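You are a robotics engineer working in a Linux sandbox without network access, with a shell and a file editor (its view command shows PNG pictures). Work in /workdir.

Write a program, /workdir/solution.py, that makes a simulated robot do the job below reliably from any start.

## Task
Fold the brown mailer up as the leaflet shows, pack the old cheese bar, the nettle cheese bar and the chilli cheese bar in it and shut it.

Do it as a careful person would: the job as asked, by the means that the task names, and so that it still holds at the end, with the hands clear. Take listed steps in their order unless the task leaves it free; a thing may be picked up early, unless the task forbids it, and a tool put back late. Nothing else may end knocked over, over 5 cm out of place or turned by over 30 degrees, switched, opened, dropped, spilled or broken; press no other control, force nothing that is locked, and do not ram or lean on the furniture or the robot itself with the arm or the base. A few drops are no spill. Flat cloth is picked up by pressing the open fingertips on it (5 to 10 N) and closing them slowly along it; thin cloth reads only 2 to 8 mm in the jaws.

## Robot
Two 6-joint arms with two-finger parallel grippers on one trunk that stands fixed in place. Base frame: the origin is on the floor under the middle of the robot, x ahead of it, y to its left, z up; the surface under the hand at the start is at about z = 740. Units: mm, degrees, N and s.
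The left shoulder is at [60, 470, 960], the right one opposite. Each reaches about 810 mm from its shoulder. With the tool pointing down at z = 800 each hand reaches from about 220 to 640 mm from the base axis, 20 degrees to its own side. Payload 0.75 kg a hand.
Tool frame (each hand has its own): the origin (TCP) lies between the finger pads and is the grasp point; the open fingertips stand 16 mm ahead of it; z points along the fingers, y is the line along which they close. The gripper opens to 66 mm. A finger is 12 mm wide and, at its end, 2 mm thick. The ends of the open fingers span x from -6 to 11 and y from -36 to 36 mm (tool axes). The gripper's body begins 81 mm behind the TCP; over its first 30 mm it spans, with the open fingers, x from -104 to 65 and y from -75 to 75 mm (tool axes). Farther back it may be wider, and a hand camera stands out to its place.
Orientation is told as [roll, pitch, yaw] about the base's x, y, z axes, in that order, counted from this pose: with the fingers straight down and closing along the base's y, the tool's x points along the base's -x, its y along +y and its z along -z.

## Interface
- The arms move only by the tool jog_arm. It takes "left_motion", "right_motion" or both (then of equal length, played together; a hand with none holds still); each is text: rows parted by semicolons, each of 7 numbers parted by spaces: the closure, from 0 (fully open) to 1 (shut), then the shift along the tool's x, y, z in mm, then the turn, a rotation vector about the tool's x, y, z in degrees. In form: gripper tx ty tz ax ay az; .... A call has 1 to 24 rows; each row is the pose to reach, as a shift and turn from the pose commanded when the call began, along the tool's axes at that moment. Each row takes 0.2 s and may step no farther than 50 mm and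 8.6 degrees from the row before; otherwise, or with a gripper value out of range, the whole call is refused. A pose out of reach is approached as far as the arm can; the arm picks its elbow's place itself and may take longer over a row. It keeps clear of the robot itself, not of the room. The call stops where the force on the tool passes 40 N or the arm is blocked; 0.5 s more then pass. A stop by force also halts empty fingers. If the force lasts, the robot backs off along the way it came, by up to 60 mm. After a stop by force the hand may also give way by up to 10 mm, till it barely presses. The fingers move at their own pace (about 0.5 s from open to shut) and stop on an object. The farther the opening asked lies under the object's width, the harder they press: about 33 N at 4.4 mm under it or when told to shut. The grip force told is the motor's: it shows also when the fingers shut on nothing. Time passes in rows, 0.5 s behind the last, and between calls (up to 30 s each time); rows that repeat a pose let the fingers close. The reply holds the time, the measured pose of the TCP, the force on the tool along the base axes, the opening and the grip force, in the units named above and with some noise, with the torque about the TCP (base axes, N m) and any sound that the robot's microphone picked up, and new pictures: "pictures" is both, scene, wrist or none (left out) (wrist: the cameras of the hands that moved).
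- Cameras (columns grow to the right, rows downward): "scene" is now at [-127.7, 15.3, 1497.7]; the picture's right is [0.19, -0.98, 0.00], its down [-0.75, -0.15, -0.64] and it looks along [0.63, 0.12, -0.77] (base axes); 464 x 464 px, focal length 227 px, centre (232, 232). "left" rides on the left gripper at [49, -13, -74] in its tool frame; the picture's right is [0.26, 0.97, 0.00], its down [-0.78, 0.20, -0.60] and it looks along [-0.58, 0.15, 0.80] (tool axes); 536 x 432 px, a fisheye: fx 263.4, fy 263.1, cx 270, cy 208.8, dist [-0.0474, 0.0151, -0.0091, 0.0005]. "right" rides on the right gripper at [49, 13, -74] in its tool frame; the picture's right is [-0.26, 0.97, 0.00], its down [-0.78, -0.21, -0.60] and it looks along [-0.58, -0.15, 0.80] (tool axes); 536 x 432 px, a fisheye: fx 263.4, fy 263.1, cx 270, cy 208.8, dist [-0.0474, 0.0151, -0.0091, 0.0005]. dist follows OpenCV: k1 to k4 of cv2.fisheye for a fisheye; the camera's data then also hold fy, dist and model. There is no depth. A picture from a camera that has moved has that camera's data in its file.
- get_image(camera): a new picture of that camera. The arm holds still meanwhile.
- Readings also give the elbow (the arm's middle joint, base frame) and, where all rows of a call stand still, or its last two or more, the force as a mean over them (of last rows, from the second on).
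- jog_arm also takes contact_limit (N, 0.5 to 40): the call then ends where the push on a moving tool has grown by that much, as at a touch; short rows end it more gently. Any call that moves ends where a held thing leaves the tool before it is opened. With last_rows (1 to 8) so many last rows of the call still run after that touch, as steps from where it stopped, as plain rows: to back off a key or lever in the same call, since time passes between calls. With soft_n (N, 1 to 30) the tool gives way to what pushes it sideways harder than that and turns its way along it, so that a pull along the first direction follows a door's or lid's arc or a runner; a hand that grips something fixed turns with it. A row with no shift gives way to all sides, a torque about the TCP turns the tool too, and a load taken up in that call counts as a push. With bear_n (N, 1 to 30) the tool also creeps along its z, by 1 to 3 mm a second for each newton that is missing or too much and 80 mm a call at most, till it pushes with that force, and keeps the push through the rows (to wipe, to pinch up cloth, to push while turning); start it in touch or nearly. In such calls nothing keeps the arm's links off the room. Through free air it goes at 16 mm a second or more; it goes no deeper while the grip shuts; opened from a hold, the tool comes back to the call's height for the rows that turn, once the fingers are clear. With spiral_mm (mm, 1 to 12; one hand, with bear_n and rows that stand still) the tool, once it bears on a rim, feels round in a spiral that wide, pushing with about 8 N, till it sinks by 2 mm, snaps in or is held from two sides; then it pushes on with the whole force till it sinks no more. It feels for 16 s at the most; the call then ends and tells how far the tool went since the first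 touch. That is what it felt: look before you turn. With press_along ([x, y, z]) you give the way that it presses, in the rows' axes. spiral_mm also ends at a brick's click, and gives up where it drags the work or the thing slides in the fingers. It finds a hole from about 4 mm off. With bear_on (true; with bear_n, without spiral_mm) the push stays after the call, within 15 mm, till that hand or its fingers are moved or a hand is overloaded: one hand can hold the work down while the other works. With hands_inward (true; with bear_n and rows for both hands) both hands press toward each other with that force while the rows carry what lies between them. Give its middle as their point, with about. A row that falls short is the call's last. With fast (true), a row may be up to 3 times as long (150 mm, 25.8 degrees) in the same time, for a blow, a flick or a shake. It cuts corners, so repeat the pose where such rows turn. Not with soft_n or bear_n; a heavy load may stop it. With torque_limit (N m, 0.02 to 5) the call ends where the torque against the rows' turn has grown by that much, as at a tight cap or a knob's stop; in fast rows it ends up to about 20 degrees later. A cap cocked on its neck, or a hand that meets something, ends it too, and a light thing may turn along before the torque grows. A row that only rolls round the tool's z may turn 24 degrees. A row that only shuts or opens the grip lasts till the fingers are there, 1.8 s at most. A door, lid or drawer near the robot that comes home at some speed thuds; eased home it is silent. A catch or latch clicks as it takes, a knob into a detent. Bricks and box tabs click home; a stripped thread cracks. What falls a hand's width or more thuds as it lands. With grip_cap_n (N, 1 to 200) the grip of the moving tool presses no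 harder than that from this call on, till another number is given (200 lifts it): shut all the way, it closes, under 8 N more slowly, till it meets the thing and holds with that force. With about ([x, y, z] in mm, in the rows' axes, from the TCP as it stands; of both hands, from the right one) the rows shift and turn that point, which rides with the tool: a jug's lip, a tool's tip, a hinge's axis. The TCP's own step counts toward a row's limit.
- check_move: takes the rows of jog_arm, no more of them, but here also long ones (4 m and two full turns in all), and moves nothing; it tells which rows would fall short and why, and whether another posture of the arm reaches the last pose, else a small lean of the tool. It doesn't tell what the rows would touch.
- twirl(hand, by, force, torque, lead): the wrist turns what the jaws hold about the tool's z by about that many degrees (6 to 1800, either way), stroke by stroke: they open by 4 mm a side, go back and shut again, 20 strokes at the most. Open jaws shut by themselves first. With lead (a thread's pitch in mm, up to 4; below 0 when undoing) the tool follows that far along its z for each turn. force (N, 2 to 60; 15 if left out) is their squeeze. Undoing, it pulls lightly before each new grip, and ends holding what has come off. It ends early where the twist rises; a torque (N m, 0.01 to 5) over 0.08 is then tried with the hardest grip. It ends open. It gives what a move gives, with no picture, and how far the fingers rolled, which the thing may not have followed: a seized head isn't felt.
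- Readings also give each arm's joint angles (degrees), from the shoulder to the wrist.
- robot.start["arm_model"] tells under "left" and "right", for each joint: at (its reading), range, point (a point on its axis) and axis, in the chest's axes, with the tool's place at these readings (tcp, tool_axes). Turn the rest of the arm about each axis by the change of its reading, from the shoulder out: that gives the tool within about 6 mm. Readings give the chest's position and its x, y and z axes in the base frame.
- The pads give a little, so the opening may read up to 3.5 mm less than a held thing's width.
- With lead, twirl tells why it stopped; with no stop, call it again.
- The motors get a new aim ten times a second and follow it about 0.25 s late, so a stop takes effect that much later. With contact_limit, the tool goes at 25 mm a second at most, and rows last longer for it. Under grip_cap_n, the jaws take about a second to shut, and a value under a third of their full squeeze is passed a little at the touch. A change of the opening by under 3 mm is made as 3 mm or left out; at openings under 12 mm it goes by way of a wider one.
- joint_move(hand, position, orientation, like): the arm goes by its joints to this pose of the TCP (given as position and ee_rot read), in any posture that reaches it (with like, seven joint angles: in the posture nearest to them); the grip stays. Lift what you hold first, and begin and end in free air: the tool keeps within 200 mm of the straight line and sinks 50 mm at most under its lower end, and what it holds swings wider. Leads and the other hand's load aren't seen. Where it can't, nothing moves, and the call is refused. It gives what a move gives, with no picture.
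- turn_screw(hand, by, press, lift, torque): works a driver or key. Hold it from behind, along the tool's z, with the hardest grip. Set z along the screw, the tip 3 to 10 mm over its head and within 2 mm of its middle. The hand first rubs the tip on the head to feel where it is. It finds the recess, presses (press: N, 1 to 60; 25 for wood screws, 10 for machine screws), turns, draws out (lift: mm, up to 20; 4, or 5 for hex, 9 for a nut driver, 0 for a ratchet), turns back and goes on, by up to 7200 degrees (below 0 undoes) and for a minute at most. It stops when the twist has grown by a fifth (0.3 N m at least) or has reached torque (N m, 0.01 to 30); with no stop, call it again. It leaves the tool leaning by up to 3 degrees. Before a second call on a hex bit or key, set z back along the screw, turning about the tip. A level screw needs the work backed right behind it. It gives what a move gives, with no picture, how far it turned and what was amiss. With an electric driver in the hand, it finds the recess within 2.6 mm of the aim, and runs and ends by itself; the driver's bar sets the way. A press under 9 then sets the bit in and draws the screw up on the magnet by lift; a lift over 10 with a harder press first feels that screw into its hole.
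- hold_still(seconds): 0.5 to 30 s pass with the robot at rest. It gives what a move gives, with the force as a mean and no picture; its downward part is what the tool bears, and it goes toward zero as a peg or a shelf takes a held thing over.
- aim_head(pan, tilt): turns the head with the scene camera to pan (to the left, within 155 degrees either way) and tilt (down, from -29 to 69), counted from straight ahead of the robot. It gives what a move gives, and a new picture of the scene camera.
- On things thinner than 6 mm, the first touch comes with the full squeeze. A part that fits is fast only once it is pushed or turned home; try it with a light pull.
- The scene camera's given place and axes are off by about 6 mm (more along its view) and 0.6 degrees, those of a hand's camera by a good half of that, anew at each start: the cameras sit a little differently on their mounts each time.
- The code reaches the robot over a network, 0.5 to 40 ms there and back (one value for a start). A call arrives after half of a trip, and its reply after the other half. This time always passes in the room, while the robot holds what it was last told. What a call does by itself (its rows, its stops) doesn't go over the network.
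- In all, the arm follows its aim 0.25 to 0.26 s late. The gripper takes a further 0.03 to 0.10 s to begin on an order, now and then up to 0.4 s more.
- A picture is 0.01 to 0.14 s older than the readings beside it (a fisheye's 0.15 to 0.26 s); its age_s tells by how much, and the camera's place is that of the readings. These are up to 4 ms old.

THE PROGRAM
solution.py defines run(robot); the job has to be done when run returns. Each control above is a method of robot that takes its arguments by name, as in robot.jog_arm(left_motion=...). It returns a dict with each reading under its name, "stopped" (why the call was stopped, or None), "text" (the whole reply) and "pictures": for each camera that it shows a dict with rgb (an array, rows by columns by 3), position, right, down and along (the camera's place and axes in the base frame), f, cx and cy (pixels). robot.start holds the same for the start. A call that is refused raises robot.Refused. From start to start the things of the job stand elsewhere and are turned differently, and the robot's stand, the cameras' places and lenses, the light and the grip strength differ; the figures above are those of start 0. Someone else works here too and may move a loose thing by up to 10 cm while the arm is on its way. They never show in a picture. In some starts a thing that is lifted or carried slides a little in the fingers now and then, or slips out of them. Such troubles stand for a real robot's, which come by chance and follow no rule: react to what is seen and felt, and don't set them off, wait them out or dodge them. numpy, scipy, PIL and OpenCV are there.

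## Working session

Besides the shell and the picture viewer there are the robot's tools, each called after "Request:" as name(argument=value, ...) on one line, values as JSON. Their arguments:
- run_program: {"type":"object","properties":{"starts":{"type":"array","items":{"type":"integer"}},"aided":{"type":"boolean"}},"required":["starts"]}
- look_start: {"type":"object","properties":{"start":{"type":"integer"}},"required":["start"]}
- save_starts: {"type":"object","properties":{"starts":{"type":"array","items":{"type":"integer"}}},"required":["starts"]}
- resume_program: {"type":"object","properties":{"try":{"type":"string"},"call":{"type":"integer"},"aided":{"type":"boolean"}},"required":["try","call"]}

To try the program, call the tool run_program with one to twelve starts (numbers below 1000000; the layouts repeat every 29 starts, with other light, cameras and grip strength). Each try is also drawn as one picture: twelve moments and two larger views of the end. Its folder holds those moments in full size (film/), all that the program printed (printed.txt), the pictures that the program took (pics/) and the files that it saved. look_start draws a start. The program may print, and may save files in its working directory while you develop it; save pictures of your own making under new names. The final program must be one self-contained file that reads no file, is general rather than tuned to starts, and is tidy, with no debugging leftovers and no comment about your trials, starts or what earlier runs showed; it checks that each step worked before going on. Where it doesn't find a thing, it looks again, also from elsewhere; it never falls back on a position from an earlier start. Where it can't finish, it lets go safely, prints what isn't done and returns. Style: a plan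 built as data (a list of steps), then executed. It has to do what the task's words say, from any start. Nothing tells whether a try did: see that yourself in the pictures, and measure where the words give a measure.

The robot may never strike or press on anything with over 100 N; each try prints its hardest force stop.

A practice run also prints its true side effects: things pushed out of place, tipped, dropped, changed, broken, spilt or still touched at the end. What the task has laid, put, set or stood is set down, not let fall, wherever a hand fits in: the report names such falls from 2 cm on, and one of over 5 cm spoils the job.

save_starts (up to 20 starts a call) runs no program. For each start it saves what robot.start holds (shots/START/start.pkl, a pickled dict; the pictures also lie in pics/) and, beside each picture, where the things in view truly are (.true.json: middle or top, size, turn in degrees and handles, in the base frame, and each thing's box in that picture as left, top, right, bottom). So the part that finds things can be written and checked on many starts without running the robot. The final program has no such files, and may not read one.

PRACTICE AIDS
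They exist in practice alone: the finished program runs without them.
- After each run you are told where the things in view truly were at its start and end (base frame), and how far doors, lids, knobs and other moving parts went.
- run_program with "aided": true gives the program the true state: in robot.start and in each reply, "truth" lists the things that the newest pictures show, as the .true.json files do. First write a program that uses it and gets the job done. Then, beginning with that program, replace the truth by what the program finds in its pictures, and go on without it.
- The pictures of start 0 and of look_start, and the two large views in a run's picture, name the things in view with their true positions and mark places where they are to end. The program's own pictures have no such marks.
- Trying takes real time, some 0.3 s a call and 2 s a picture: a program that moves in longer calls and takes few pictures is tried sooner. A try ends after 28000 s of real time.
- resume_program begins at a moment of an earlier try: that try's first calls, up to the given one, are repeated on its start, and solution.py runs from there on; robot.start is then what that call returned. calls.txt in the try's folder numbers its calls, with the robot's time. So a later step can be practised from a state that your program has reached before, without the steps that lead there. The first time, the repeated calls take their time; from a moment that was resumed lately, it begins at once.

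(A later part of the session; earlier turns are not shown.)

View /workdir/tmp/a.png

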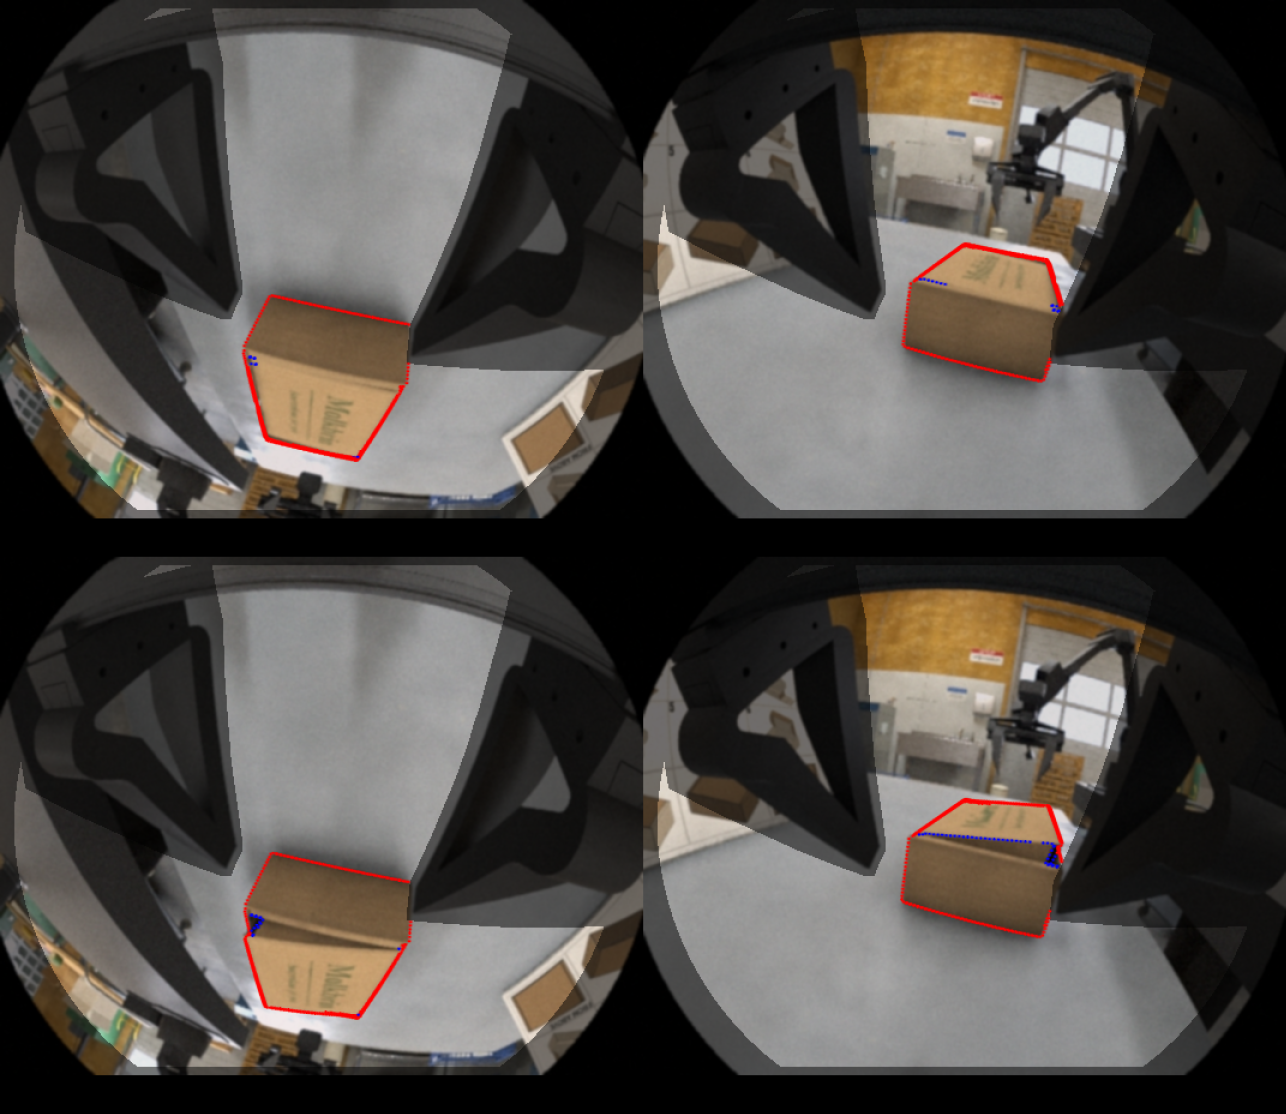

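```bash
cd /workdir && ls src && wc -l src/*.py && cat b.sh && cat src/d_world.py
```

```text
a_geom.py
b_motion.py
c_model.py
d_vision.py
d_world.py
dev.py
e_fold.py
f_pack.py
g_close.py
h_plan.py
x1.py
x2.py
x3.py
x_res.py
   143 src/a_geom.py
   385 src/b_motion.py
   118 src/c_model.py
   355 src/d_vision.py
   189 src/d_world.py
    97 src/dev.py
   292 src/e_fold.py
   200 src/f_pack.py
   151 src/g_close.py
   168 src/h_plan.py
    19 src/x1.py
    10 src/x2.py
    13 src/x3.py
    16 src/x_res.py
  2156 total
#!/bin/bash
# b.sh exp.py -> solution.py
cd /workdir/src; cat a_geom.py b_motion.py c_model.py $(ls d_*.py e_*.py f_*.py g_*.py h_*.py 2>/dev/null) dev.py "$@" > ../solution.py
# ---------------------------------------------------------------- looking

HEAD_AIMS = ((0, 55), (18, 60), (-18, 60))
PARKED = Way(at=(300, 450, 250), turn=leaning(90, 10, 90), finger=0)
LOOKOUTS = [Way(at=(15, 205, 215), turn=leaning(90, 62, 90), finger=0), Way(at=(5, 190, 165), turn=leaning(90, 36, 90), finger=0)]
LID_LOOKOUT = Way(at=(95, 150, 150), turn=leaning(50, 30, 50), finger=0)
SEARCH_POSTS = [Way(at=(x, y, 190), turn=leaning(90, 10, yaw), finger=0)
                for x, y, yaw in ((420, 330, 0), (400, 350, 180), (480, 290, -70), (420, 400, 90))]
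CALIBRATION_TURNS = ((100, 42, 150), (115, 20, 90), (90, 33, 90), (180, 18, 0), (90, 52, 50), (90, 45, 0), (90, 45, -60), (180, 15, 180))


def snapshots(rig, *hands):
    """Pictures of the hands' cameras, taken when the arms have come to rest."""
    rig.wait(0.6)
    return [dict(seen(rig.robot.get_image(camera=hand.name))['pictures'][hand.name], like=hand.q) for hand in hands]


def hand_view(hand, picture):
    return View(picture, hand.camera(hand.readings_in(picture)), hand.mount)


def open_hands(rig):
    if min(hand.aim.grip for hand in rig.hands.values()) < OPEN:
        rig.move([Way(gap=OPEN, time=0.6)], [Way(gap=OPEN, time=0.6)], grip_cap_n=200)


def park(rig, side):
    rig.use((0, 0, 0), side)
    rig.jump(rig.near, PARKED)


def head_picture(rig, attempt):
    """Take the hands out of the head's sight, and return its picture of the table."""
    for side in (1, -1):
        park(rig, side)
    pan, tilt = HEAD_AIMS[attempt % len(HEAD_AIMS)]
    picture = rig.robot.aim_head(pan=pan, tilt=tilt)['pictures']['scene']
    keep('scene', rig, picture)
    return picture


def head_view(rig, picture):
    position, axes = camera_pose(picture)
    return View(picture, (position + axes @ rig.head[0], axes @ rig.head[1]))


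def missing_bars(scene):
    return [name for name in BAR_COLOURS if name not in scene.packed and name not in scene.bars]


def note_bars(scene, view, middle, size, least):
    """Look for the missing bars in a square of the table."""
    for name in missing_bars(scene):
        match, place = find_bar(view, name, middle, size)
        print('   ', name, '%.2f' % match, place)
        if match > least and all(np.linalg.norm((place - other)[:2]) > 30 for other in scene.bars.values()):
            scene.bars[name] = place


def survey(rig):
    """Find the leaflet, the bare table and the bars that lie about; turn the head, then use the hands' cameras, for those not seen."""
    scene, views = rig.scene, []
    scene.bars = {}
    for attempt in range(len(HEAD_AIMS)):
        views.append(head_view(rig, head_picture(rig, attempt)))
        note_bars(scene, views[-1], (450, 0), 1150, 0.55)
        if not missing_bars(scene):
            break
    if abs(scene.angles.get('back', 0)) < 20:
        scene.leaflet = find_leaflet(views[0])
    bare = (np.abs(views[0].tint) < 0.035) & (np.abs(views[0].light - 0.95) < 0.25) & (views[0].clear > 0)
    points, bare = views[0].from_above(bare.astype(np.float32), (450, 0, 0), 500, 1300, 6)
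    scene.table = points[cv2.erode(bare, np.ones((3, 3))) > 0.9]
    for post, side in itertools.product(SEARCH_POSTS, (1, -1)):
        if missing_bars(scene):
            rig.use((0, 0, 0), side)
            rig.jump(rig.near, post)
            open_hands(rig)
            picture, = snapshots(rig, rig.near)
            keep('search', rig, picture, rig.near.name)
            note_bars(scene, hand_view(rig.near, picture), (450, side * 310), 540, 0.62)
    return views[0]


def side_views(rig):
    """Views of the mailer from its left and its right, slanting and from above."""
    place, hands, pictures = rig.scene.place, list(rig.hands.values()), []
    for lookout in LOOKOUTS + [LID_LOOKOUT] * bool(rig.scene.angles.get('lid', 0) > 60):
        for hand in hands:
            rig.use((max(place[0], 310), place[1], np.clip(place[2], -8, 8)), hand.side)
            rig.jump(hand, lookout)
        open_hands(rig)
        pictures += snapshots(rig, *hands)
    keep('look', rig, pictures)
    return [hand_view(hand, picture) for hand, picture in zip(itertools.cycle(hands), pictures)]


def look(rig):
    """See where the mailer is now and how far its creases are bent, and work in its frame from here on."""
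    scene, side = rig.scene, rig.side
    for attempt in range(len(HEAD_AIMS)):
        rig.views = side_views(rig)
        fit = compare(rig, track(rig.views, scene))
        if fit.match > 0.6 and fit.seen > 80:
            scene.place, scene.angles, scene.before = fit.place, fit.angles, {}
            return rig.use(scene.place, side)
        scene.place = find_mailer(head_view(rig, head_picture(rig, attempt)), scene.angles)
    raise Trouble('the mailer cannot be made out')


def track(views, scene):
    """Fit the mailer to some views, trying its last-worked creases both as they were and as they should be."""
    doubts = {name: 4 if abs(scene.angles.get(name, 0)) > 5 else 1 for name in NAMES[1:] if name not in scene.fixed}
    doubts.update({name: 20 for name in scene.before})
    guesses = [{**scene.angles, **{name: angle + share * (scene.angles[name] - angle) for name, angle in scene.before.items()}}
               for share in ((1, 0.5, 0) if scene.before else (1,))]
    fit = max((Fit(views, scene.place, guess, 15, doubts, (0.7, 0.2)) for guess in guesses), key=lambda fit: fit.search(least=5))
    fit.refine()
    for name in scene.before:
        if name[0] in ('front ear', 'back ear', 'wing'):
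            fit.scan(name, -20, 125)
    return fit


def learn_arms(rig):
    """Take pictures of the flat blank from many sides, and learn from them where the hands and the head really are."""
    scene, pictures = rig.scene, {hand: [] for hand in rig.hands.values()}
    for side, hand in rig.hands.items():
        points = rig.obstacles(hand)
        for (toward, lean, yaw) in CALIBRATION_TURNS:
            turn = leaning(toward, lean, yaw)
            for x, y in ((90, 110 * abs(sin(yaw))), (90, 120), (40, 120), (20, 170)):
                rig.use((*placed(vec(x, side * y, 0), scene.place)[:2], 0), side)
                way = Way(at=-turn[:, 2] * (135 + lean / 3), turn=turn, finger=0)
                aim = rig.target(hand.aim, way)
                if rig.posture(hand, [aim]) is not None and rig.stretch(hand, aim) < 585 and clearance(aim.tcp, aim.tool, OPEN, points) > 35:
                    rig.jump(hand, way)
                    pictures[hand] += snapshots(rig, hand)
                    break
        park(rig, side)
    keep('cal', rig, list(pictures.values()))
    scene.place, share = calibrate(pictures, scene.place)
    print('calibrated', share, [len(p) for p in pictures.values()])
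    for hand in pictures:
        hand.aim = Aim(*hand.true_pose(hand.q), gap=hand.aim.gap, grip=hand.aim.grip)
    view = View(head_picture(rig, 0))
    fit = Fit([view], scene.place, {}, 0, {}, (8, 0.7))
    fit.search()
    fit.refine((4, 2.5, 2))
    shift, turn = fit.values[-6:].reshape(2, 3)
    print('head', fit.match, shift, turn)
    rig.learnt = share > 0.8 and fit.match > 0.7 and np.abs(shift).max() < 25 and np.abs(turn).max() < 2.2
    if rig.learnt:
        rig.head = shift @ view.axes, rot(*turn @ view.axes)


def calibrate(pictures, place):
    """Fit each arm's errors to its pictures of the flat blank.  Returns the blank's place and the share of pictures that agree."""
    sightings = []
    for hand, shots in pictures.items():
        views = [hand_view(hand, picture) for picture in shots]
        hand.mount = find_mount(views[0], np.mean([view.light for view in views], 0), MOUNT[hand.side])
        for picture in shots:
            fit = Fit([hand_view(hand, picture)], place, {}, 0, {}, (18, 4))
            fit.search()
            fit.refine((10, 6, 3, 2))
            if fit.match > 0.7 and fit.seen > 60:
                doubt = np.linalg.inv(fit.information) + np.diag(np.repeat((0.4, 0.08), 3) ** 2)
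                sightings.append((hand, hand.readings_in(picture), fit.poses(fit.values)[2][0], np.linalg.cholesky(np.linalg.inv(doubt)).T))
    if min(sum(sighting[0] is hand for sighting in sightings) for hand in pictures) < 4:
        return place, 0

    def misses(values):
        errors, frame = dict(zip(pictures, values[3:].reshape(2, -1))), rot(0, 0, values[2])
        apart = []
        for hand, q, (position, axes), weight in sightings:
            told, told_axes = hand.camera(q, errors[hand])
            apart.append(weight @ np.append(placed(position, values[:3]) - told, rotvec(frame @ axes @ told_axes.T)))
        return np.append(apart, (values - prior) / doubts)

    prior, doubts = np.concatenate([place, USUAL_ERRORS, USUAL_ERRORS]), np.concatenate([(30, 30, 5), ERROR_DOUBTS, ERROR_DOUBTS])
    values = least_squares(misses, prior, x_scale=doubts).x
    result = least_squares(misses, values, x_scale=doubts, loss='cauchy', f_scale=2.5)
    for hand, errors in zip(pictures, result.x[3:].reshape(2, -1)):
        hand.errors = errors
    agreeing = np.linalg.norm(result.fun[:6 * len(sightings)].reshape(-1, 6), axis=1) < 7
    return result.x[:3], agreeing.sum() / sum(map(len, pictures.values()))
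```

```bash
cd /workdir && cat src/g_close.py src/h_plan.py src/dev.py
```

```text
# ---------------------------------------------------------------- the lid

SHUT = 86.5         # the lid's crease is bent at least so far when the lid is home
LID_TOP = 62.2      # over the table, when it is shut


def hold_side(rig):
    """Grip the far side wall with the far hand."""
    turn = leaning(180, 15, 180)
    spot = vec(-37, -100, 42)
    ways = [Way(at=spot + (-8, 0, 30), gap=34, time=0.6), Way(at=spot), Way(gap=9, grip=0, time=1.0), Way(push=(0, 0, -8))]
    rig.jump(rig.far, Way(at=spot + (-20, -20, 50), turn=turn, finger=0), ways)
    rig.move(far=ways)


def let_side_go(rig):
    rig.move(far=[Way(gap=34, push=(0, 0, 0), time=0.6), Way(time=0.4), Way(by=(-12, 0, 40)), Way(by=(-5, -150, 40), speed=150)])


def crease(rig, flap, spot, axes, angle, dwell):
    """Grip a flap of the lid by its faces and roll it round its crease, which leaves the lid upright."""
    def roll(bend, out=0):
        angles = {**rig.angles, flap: bend}
        angles['lid'] = angles.get('lid', 0) + bend / 30
        turn = folded(angles)[flap][0] @ axes
        return Way(at=on(flap, angles, *spot) - out * turn[:, 2], turn=turn, finger=0)

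    start, rest = rig.angles.get(flap, 0), 0.58 * angle - 4
    bend = [roll(step) for step in np.linspace(start, angle, 6)]
    rig.jump(rig.near, roll(start, 60), bend)
    rig.expect({flap: rest})
    rig.move([Way(gap=46, time=0.6), bend[0], Way(gap=CARD, grip=0, time=1.0), Way()])
    say(rig, 'clamp')
    rig.move(bend[1:] + [Way(time=dwell)])
    say(rig, 'bent')
    rig.move([roll((angle + rest) / 2), roll(rest), Way(gap=36, time=0.6), roll(rest, 55)])
    say(rig, 'off')


def bend_flaps(rig):
    """Bend the near wing in, and the tuck too if it is still straight, while the far hand holds the box."""
    hold_side(rig)
    if rig.angles['tuck'] < 45:
        crease(rig, 'tuck', (TUCK_X + 20, 66), aimed(vec(-cos(65), -sin(65), 0), vec(sin(65), -cos(65), 0)), 112, 3)
    if rig.angles['wing', 1] < 30:
        crease(rig, ('wing', 1), (175, WING_Y + 22), aimed(vec(-cos(64), -sin(64), 0), vec(-1, 0, 0)), 82, 0.4)
    if rig.angles['wing', 1] < 79:
        squeeze_wing(rig, 152)
    let_side_go(rig)


def squeeze_wing(rig, over):
    """Take the wing on round its crease with the front finger, the other one backing the lid."""
    turn = leaning(90, 62, -90)

    def poke(wing, force=0):
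        angles = {**rig.angles, ('wing', 1): wing}
        at = on(('wing', 1), angles, 172, WING_Y + 36, -1)
        axes, shift = folded(angles)['lid']
        gap = min((at - shift) @ axes[:, 2] + np.interp(wing, (90, 120), (14, 0)), OPEN) if wing > 60 else 50
        return Way(at=at + (np.interp(wing, (50, 80, 110), (0, -5, 0)), 0, 0), turn=turn, finger=-1, gap=gap, push=(0, -force, 0), speed=50)

    start = poke(rig.angles['wing', 1] - 12)
    ways = [poke(wing, np.interp(wing, (50, 90, 150), (0, 3, 2))) for wing in np.linspace(55, over, 6)]
    rig.jump(rig.near, Way(at=start.at + (0, 50, 15), turn=turn, finger=-1), ways)
    rig.expect({('wing', 1): 92})
    rig.move([Way(gap=50, time=0.6), start] + ways)
    say(rig, 'over')
    rig.wait(8)
    rig.move([poke(wing) for wing in (130, 110, 90, 75)] + [Way(by=(0, 70, 30))])
    say(rig, 'off')


def over_lid(tilt):
    return rot(0, tilt, 0) @ leaning(90, 25, 90)


def wedge(rig, lid, tuck, reach, force, slack=0):
    """The way point with the front fingertip on the tuck and the other one behind the lid."""
    angles = {**rig.angles, 'lid': lid, 'tuck': tuck}
    turn = over_lid(-lid / 3)
    front = on('tuck', angles, TUCK_X + reach, 20, -0.5)
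    axes, shift = folded(angles)['lid']
    gap = (front - shift) @ axes[:, 2] / (turn[:, 1] @ axes[:, 2]) + slack
    return Way(at=front, turn=turn, finger=1, gap=min(gap, OPEN), push=(0, 0, -force), speed=35)


def enter_wedge(rig, ways, then):
    """Come down astride the crease between the lid and the tuck."""
    rig.jump(rig.far, Way(at=(0, -250, 145), finger=0))
    rig.jump(rig.near, Way(at=ways[0].at + (0, 20, 40), turn=ways[0].turn, finger=1), ways + then)
    rig.move([Way(gap=ways[0].gap, time=0.6)] + ways)
    say(rig, 'in')
    if np.linalg.norm(rig.miss(rig.near)) > 14:
        raise Trouble('the fingers have caught on the lid')


def squeeze_tuck(rig):
    """Bend the tuck on till it stays square to the lid."""
    lid = rig.angles['lid']
    over = [wedge(rig, lid, 122, 36, 4, 6), wedge(rig, lid, 135, 36, 4), wedge(rig, lid, 152, 36, 4)]
    rig.expect({'tuck': 90, 'lid': lid})
    enter_wedge(rig, [wedge(rig, lid + 2, 65, 36, 0, 28), wedge(rig, lid + 1, 90, 36, 2, 28), wedge(rig, lid, 110, 36, 4, 22)], over)
    rig.move(over)
    say(rig, 'over')
    rig.wait(8)
    rig.move([wedge(rig, lid, 125, 36, 0, 14), wedge(rig, lid, 100, 36, 0, 28), Way(by=(0, 10, 45)), Way(by=(0, 120, 0), speed=150)])
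    say(rig, 'off')


def leave_lid(rig, force):
    """Hold the lid down till its crease has set, wedge its tuck against the front wall and lift the finger off briskly."""
    rig.move([Way(push=(0, 0, -force), time=0.6)])
    rig.wait(10)
    rig.move([Way(push=(-force / 5, 0, -force), time=0.8), Way(time=0.4)])
    say(rig, 'pressed')
    rig.move([Way(by=(-5, 0, 30), push=(0, 0, 0), speed=400), Way(by=(0, 150, 55), speed=150)])
    say(rig, 'off')


def tuck_in(rig):
    """Take the lid down with the back finger while the front one steers the tuck into the box."""
    def rock(z, tilt, gap, force):
        return Way(at=(-10, 20, z), turn=over_lid(tilt), finger=-1, gap=gap, push=(0, 0, -force), time=1.0)

    rig.use(rig.scene.place, -1 if rig.scene.place[2] > 0 else 1)       # the other hand's wrist would run out of turn
    start = np.clip(rig.angles['lid'], 0, 58)
    carry = [wedge(rig, lid, 116, 29, 2.5) for lid in (start, 20, 40, 55, 65, 73) if lid >= start]
    down = [rock(76, -9, 50, 3), rock(69, 1, 64, 5), rock(LID_TOP, 7, OPEN, 9)]       # the front finger stays above the wall
    rig.expect({'lid': 90, 'tuck': 90})
    enter_wedge(rig, [wedge(rig, start, 88, 29, 0, 28), wedge(rig, start, 112, 29, 2, 18)], carry + down)
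    rig.move(carry)
    say(rig, 'carried')
    rig.move(down)
    leave_lid(rig, 11)


def press_lid(rig):
    """Press the lid home with the shut fingers if it has sprung up again."""
    if rig.angles['lid'] > SHUT:
        return
    spot = vec(-24, 10, LID_TOP)
    above = spot + (0, 0, 18 + 85 * cos(min(rig.angles['lid'], 90)) / sin(rig.angles['lid']))
    rig.jump(rig.near, Way(at=above + (0, 20, 20), turn=leaning(90, 15, 90), finger=0), [Way(at=spot)])
    rig.expect({'lid': 90, 'tuck': 90})
    rig.move([Way(at=above, gap=0, time=0.8), Way(at=spot, push=(0, 0, -5), speed=20)])
    leave_lid(rig, 16)




# ---------------------------------------------------------------- getting ready

# Where the hands come low over the table and what the open lid hides, from the bench: middle, length and width of each area.
KEPT_CLEAR = ((-10, 0, 100, 590), (-12, 0, 44, 816), (50, 302, 80, 24), (50, -302, 80, 24), (145, 235, 20, 20), (190, 0, 260, 400))


def find_things(rig):
    view = survey(rig)
    rig.scene.place = find_mailer(view, {})
    if Fit([view], rig.scene.place, {}, 15, {}, (0, 0)).refine((4, 2.5, 2)).match < 0.6:
        rig.scene.place = find_mailer(head_view(rig, head_picture(rig, 1)), {})
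    print('found', rig.scene.place, 'leaflet', rig.scene.leaflet.min(0, initial=999), rig.scene.leaflet.max(0, initial=-999))


def all_found(rig):
    return rig.scene.place is not None and len(rig.scene.bars) == len(BAR_COLOURS)


def get_bearings(rig):
    find_things(rig)
    if not all_found(rig):
        raise Trouble('not all things are in sight')
    learn_arms(rig)


def first_place(rig):
    """Where the flat blank has to lie for the near hand to reach its back ear."""
    return vec(np.clip(rig.scene.leaflet[:, 0].min(initial=700) - 310, 290, 300), 70 * rig.side, 8 * rig.side)


def within_reach(rig, margin=22):
    return np.abs((rig.scene.place - first_place(rig)) * (1, 1, 2.5)).max() < margin and rig.scene.place[0] > 282


def workspace(rig):
    """Points that the blank or the fingers will pass over while the box is made up."""
    first, bench = first_place(rig), BENCH * (1, rig.side, 1)
    route = slide_route(rig.scene.place, first)
    places = [place for here, there in zip(route, route[1:]) for place in np.linspace(here, there, 5)]
    parts = [Scene(place).mailer_points() for place in places]
    parts += [Scene(place, {'back': 90}).mailer_points() for place in np.linspace(first, bench, 4)]
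    for x, y, length, width in KEPT_CLEAR:
        parts.append(placed(lifted(spread(rectangle(length, width)) + (x, y * rig.side), 0), bench))
    return np.concatenate(parts)


def bars_in_the_way(rig):
    busy = cKDTree(workspace(rig)[:, :2])
    return [name for name, bar in rig.scene.bars.items() if busy.query(placed(BAR_POINTS, bar)[:, :2])[0].min() < 14]


def lay_out(rig):
    """Choose the hand that raises the back wall, clear the bars out of the way and slide the blank within its reach."""
    def effort(side):
        rig.use(rig.scene.place, side)
        return 150 * len(bars_in_the_way(rig)) + np.linalg.norm((first_place(rig) - rig.scene.place) * (1, 1, 2))

    survey(rig)
    look(rig)
    rig.lead = min((1, -1), key=effort)
    for _ in range(6):
        rig.use(rig.scene.place, rig.lead)
        names, busy = bars_in_the_way(rig), workspace(rig)
        if not names:
            return slide(rig, first_place(rig))
        move_bar(rig, max(names, key=lambda name: plan_grasp(rig, name, ANY_TURNS) is not None), busy)
        look(rig)
    raise Trouble('there is no room for the bars')


def laid_out(rig):
    rig.use(rig.scene.place, rig.lead)
    look(rig)
    return within_reach(rig, 15)


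# ---------------------------------------------------------------- the plan

@dataclass
class Step:
    name: str
    action: object
    check: object       # looks whether the action has done what it should
    side: int = 0       # of the near hand; 0 leaves it to the layout
    tries: int = 3


def creases(limits):
    """A check that some creases are bent within their limits."""
    def check(rig):
        look(rig)
        return all(low <= rig.angles[name] <= high for name, (low, high) in limits.items())
    return check


def build_plan():
    sides = {1: 'left', -1: 'right'}
    ears = {('front ear', 1): (72, 105), ('back ear', 1): (72, 105)}
    return [
        Step('find the things and learn where the hands are', get_bearings, lambda rig: rig.learnt),
        Step('lay the blank out', lay_out, laid_out, tries=4),
        Step('raise the back wall', raise_back, creases({'back': (79, 100)})),
        Step('raise the front wall', raise_front, creases({'front': (79, 100)})),
        *(Step(f'fold the {sides[side]} ears in', fold_ears, creases(ears), side) for side in (1, -1)),
        Step('stand the walls upright', stand_walls, creases({'front': (80, 95), 'back': (80, 95)}), -1),
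        *(Step(f'roll the {sides[side]} side wall in', roll_side, side_holds, side) for side in (-1, 1)),
        *(Step(f'pack the {name} cheese bar', partial(pack, name=name), partial(is_packed, name=name), tries=4) for name in BAR_COLOURS),
        *(Step(f"bend the lid's {sides[side]} wing and its tuck", bend_flaps, creases({('wing', 1): (79, 104), 'tuck': (45, 100)}), side)
          for side in (1, -1)),
        Step('bend the tuck square', squeeze_tuck, creases({'tuck': (78, 105)}), 1),
        Step('tuck the lid in', tuck_in, creases({'lid': (62, 100), 'tuck': (75, 180)}), 1),
        Step('press the lid home', press_lid, creases({'lid': (SHUT, 100)}), 1, tries=8),
    ]


def back_off(rig):
    """Lay a held bar back, let go of everything else and take the hands away along their fingers, then up."""
    def put_back(hand):
        if hand.load and holds_bar(rig, hand):
            rig.move([Way(by=(0, 0, max(85 - rig.tip(hand)[2], 0)), speed=50)], carrying=True)
            lay_down(rig, hand.load, hand.load.place)

    def let_go(hand):
        hand.load = None
        rig.move([Way(gap=min(hand.aim.gap + 20, OPEN), push=(0, 0, 0), time=0.8)], grip_cap_n=200)

    def withdraw(hand):
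        rig.move([Way(by=-45 * rig.axes.T @ hand.aim.tool[:, 2], speed=50)])

    def rise(hand):
        rig.move([Way(by=(0, 0, 45))])

    for side, stage in itertools.product((1, -1), (put_back, let_go, withdraw, rise)):
        rig.use((0, 0, 0), side)
        try:
            stage(rig.near)
        except (Trouble, rig.robot.Refused):
            rig.near.settle(rig.reply)


def attempt(rig, step, work):
    """Run the action or the check of a step, and get clear if it runs into trouble."""
    rig.use((0, 0, 0) if rig.scene.place is None else rig.scene.place, step.side or rig.lead)
    try:
        return work(rig)
    except (Trouble, rig.robot.Refused) as trouble:
        print(f'{step.name}: {trouble}')
        back_off(rig)


def carry_out(rig, step):
    for _ in range(step.tries):
        mark(rig, step)
        attempt(rig, step, step.action)
        if attempt(rig, step, step.check):
            return True
    return False


def run(robot):
    rig, plan = Rig(robot, Scene()), build_plan()
    while plan and carry_out(rig, plan[0]):
        plan.pop(0)
    for side in (1, -1):
        attempt(rig, Step('clear the hands', None, None), partial(park, side=side))
    print('not done: ' + '; '.join(step.name for step in plan) if plan else 'done')
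# ---- development aids
import pickle, sys
np.set_printoptions(precision=1, suppress=True, linewidth=200)
TN={'front wall':'front','back wall':'back','lid':'lid','tuck':'tuck','tuck flap':'tuck','lid tuck':'tuck'}
for _s,_n in ((1,'left'),(-1,'right')):
    for _a,_b in (('front ear','front ear'),('back ear','back ear'),('lid wing','wing'),('outer wall','outer'),('wall top','top'),('inner wall','inner')): TN[_n+' '+_a]=(_b,_s)
def things(r):
    t=r.get('truth',[]); return t.get('things',[]) if isinstance(t,dict) else t
def short(k): return k[0] if isinstance(k,str) else 'LR'[k[1]<0]+''.join(w[0] for w in k[0].split())
def truth_state(r):
    place=None; ang={}
    for t in things(r):
        if t['name']=='brown mailer': place=(t['centre'][0],t['centre'][1],t['yaw']+90,t['centre'][2],t['tilt'])
        elif 'now' in t: ang[TN.get(t['name'][13:],t['name'])]=t['now']
    return place,ang
def truth(r):
    p,a=truth_state(r)
    return ('M%d,%d y%d z%d t%d '%p if p else '')+' '.join(sorted('%s=%.0f'%(short(k),v) for k,v in a.items() if abs(v)>1.5))
SEEN={}
def say(rig,tag,hand=None,keep=False):
    hand=hand or rig.near; want=rig.axes.T@(hand.aim.tip-rig.origin); I=lambda v:','.join('%.0f'%x for x in v)
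    p,a=truth_state(rig.reply); new=[]
    if p and np.abs(vec(*p)-SEEN.get('M',0)).max()>1.4: SEEN['M']=vec(*p); new.append('M%d,%d y%d z%d t%d'%p)
    for k,v in a.items():
        if abs(v-SEEN.get(k,0))>1.4: SEEN[k]=v; new.append('%s=%.0f'%(short(k),v))
    print('%.0f'%rig.reply['time_s'],tag,I(want),'e'+I(rig.tip(hand)-want),'F'+I(rig.axes.T@rig.reply[hand.name+'_wrist_force']),'op%.0f'%rig.opening(hand),*sorted(new),*rig.sounds); keep or rig.sounds.clear()
def onwall(rig):
    p,a=truth_state(rig.reply)
    if not p: return
    A=side_angles(*[a.get((k,rig.side),0) for k in ('outer','top','inner')]); R,t=folded(A)['inner',1]; q=R.T@(rig.tip(rig.near)-t)
    print('      (%.0f,%.0f,%.0f) L%.0f off%.0f'%(*A.values(),q[1]-INNER_Y,q[2]))
def load_cal(rig,start):
    for h in rig.hands.values():
        h.errors=np.array(CAL[start][h.name][:17]); h.settle(rig.reply)
def resync(rig,up=0):
    for h in rig.hands.values():
        rig.jump(h,Way(by=(0,0,up)))
CAL={0: {'left': [4.4, 2.643, 2.583, -0.138, 0.531, 0.221, -0.452, -0.331, 0.334, 1.763, 0.679, -0.225, -0.948, 0.254, 0.249, 0.119, 0.012, -0.875, 0.319, 6.774, -0.062, -0.026, -0.319], 'right': [-0.889, 0.668, 3.574, -0.301, 0.269, 0.252, 0.514, 0.008, 0.061, -1.721, -1.622, 1.266, -0.775, 0.254, -0.487, 0.071, 0.003, 3.469, 2.195, -1.043, 0.025, -0.082, 0.269]}, 19: {'left': [-1.367, -0.338, 2.196, -0.058, 0.414, 0.055, -0.112, 0.173, -0.43, 0.436, -0.444, 5.434, -0.72, 0.261, -0.512, 0.133, 0.18, 0.148, -1.1, -1.126, 0.008, 0.157, -0.114], 'right': [8.313, -1.715, 2.891, -0.13, 1.053, -0.004, -0.009, -0.804, -0.114, 0.097, 2.141, -0.525, -0.991, 0.021, 0.122, -0.025, -0.344, -1.521, 2.411, -4.498, -0.034, -0.108, 0.086]}}
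for _s in CAL.values():
    for _v in _s.values(): _v[2]-=3
np.set_printoptions(suppress=True)
def begin(robot,start,side=1,place=None,angles=None):
    rig=Rig(robot,Scene()); load_cal(rig,start)
    if place is None:
        place=truth_state(robot.start)[0][:3]
    rig.use(place,side); rig.scene.place=vec(*place); rig.scene.angles=dict(angles or {})
    if robot.start.get('fake'): FAKE.place=place; FAKE.angles=angles or {}
    return rig
def locate(rig,side,place,**ang):
    if rig.robot.start.get('fake'): FAKE.place=place; FAKE.angles.update(ang); a=FAKE.angles
    else: p,a=truth_state(rig.reply); place=p[:3] if p else place; a={**ang,**a}
    rig.use(place,side); rig.scene.place=vec(*place); rig.scene.angles.update(a); return a

def foot(rig,tag=''):
    p,a=truth_state(rig.reply)
    if not p: return
    v=[a.get((k,rig.side),0) for k in ('outer','top','inner')]; q=on(('inner',1),side_angles(*v),0,229)
    print('  ',tag,'(%.1f,%.1f,%.1f) foot %.1f,%.1f op%.1f ff%.0f'%(*v,q[1],q[2],rig.opening(rig.near),rig.reply[rig.near.name+'_finger_force']),'F',np.round(rig.reply[rig.near.name+'_wrist_force']))

KEPT=[]
def keep(tag,rig,*data):
    if rig.robot.start.get('fake'): return
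    sc=rig.scene; r=dict(truth=list(MERGED.values()),time_s=rig.reply['time_s']) if tag in('look','bar') else rig.reply; MERGED.clear()
    KEPT.append(dict(tag=tag,data=data,truth=things(r),place=sc.place,angles=dict(sc.angles),before=dict(sc.before),packed=list(sc.packed),leaflet=sc.leaflet,bars=dict(sc.bars),time=r['time_s'],head=rig.head,
        cal={h.name:(h.errors,h.mount) for h in rig.hands.values()})); rig.last_truth=r
    pickle.dump(KEPT[-1],open('keep%02d_%s.pkl'%(len(KEPT),tag),'wb'))
OVERRIDE=False
def compare(rig,fit):
    p,a=truth_state(getattr(rig,'last_truth',{})); A=fit.angles; d=''
    if p:
        off=SEEN.setdefault('off',fit.place-p[:3]); d=' d%.1f,%.1f,%.1f'%tuple(fit.place-p[:3]-off)
    print('%.0f LOOK %.0f,%.0f,%.0f%s m%.2f/%d'%(rig.reply['time_s'],*fit.place,d,fit.match,fit.seen),' '.join('%s=%.0f'%(short(k),A[k])+('(%.0f)'%a[k] if k in a and abs(A[k]-a[k])>2.5 else '' if k in a else '?') for k in A if k in rig.scene.before or k in a and abs(A[k]-a[k])>3.5))
    if p and OVERRIDE:
        if np.abs(fit.place-p[:3]-off).max()>4: fit.values[:3]=p[:3]+off; print('   OVERRIDE place')
        for k,v in a.items():
            if k in A and abs(A[k]-v)>6: fit.values[3+NAMES.index(k)]=v
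        for k in rig.scene.before:
            if k not in a and abs(A[k]-rig.scene.angles[k])>12: fit.values[3+NAMES.index(k)]=rig.scene.angles[k]
        fit.match=1; fit.seen=999
    return fit
def bar_error(rig,name,place):
    for t in things(getattr(rig,'last_truth',{})):
        if t['name']==name+' cheese bar' and place is not None: return vec(*place[:2]-t['centre'][:2]-SEEN.get('off',np.zeros(3))[:2],wrap(place[2]-t['yaw'],180))
def mark(rig,step):
    print('== %.0f'%rig.reply['time_s'],step.name,'lead',rig.lead)
    if rig.robot.start.get('fake'): return
    SEEN['n']=SEEN.get('n',0)+1
    pickle.dump(dict(step=step.name,time=rig.reply['time_s'],scene=vars(rig.scene),head=rig.head,lead=rig.lead,off=SEEN.get('off'),drop={s:h.drop for s,h in rig.hands.items()},hands={s:(h.errors,h.mount,h.q,h.command,h.slack,vars(h.aim)) for s,h in rig.hands.items()}),open('state%02d.pkl'%SEEN['n'],'wb'))
import builtins
def print(*a,**k):
    if globals().get('DRY') or not globals().get('LOGGING',True): return builtins.print(*a,**k)
    with open('log.txt','a') as f: builtins.print(*a,file=f)
    t=' '.join(map(str,a))
    if t.startswith(('done','not done')): builtins.print(t[:150])
MERGED={}
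def seen(r):
    MERGED.update({t['name']:t for t in things(r)}); return r
```

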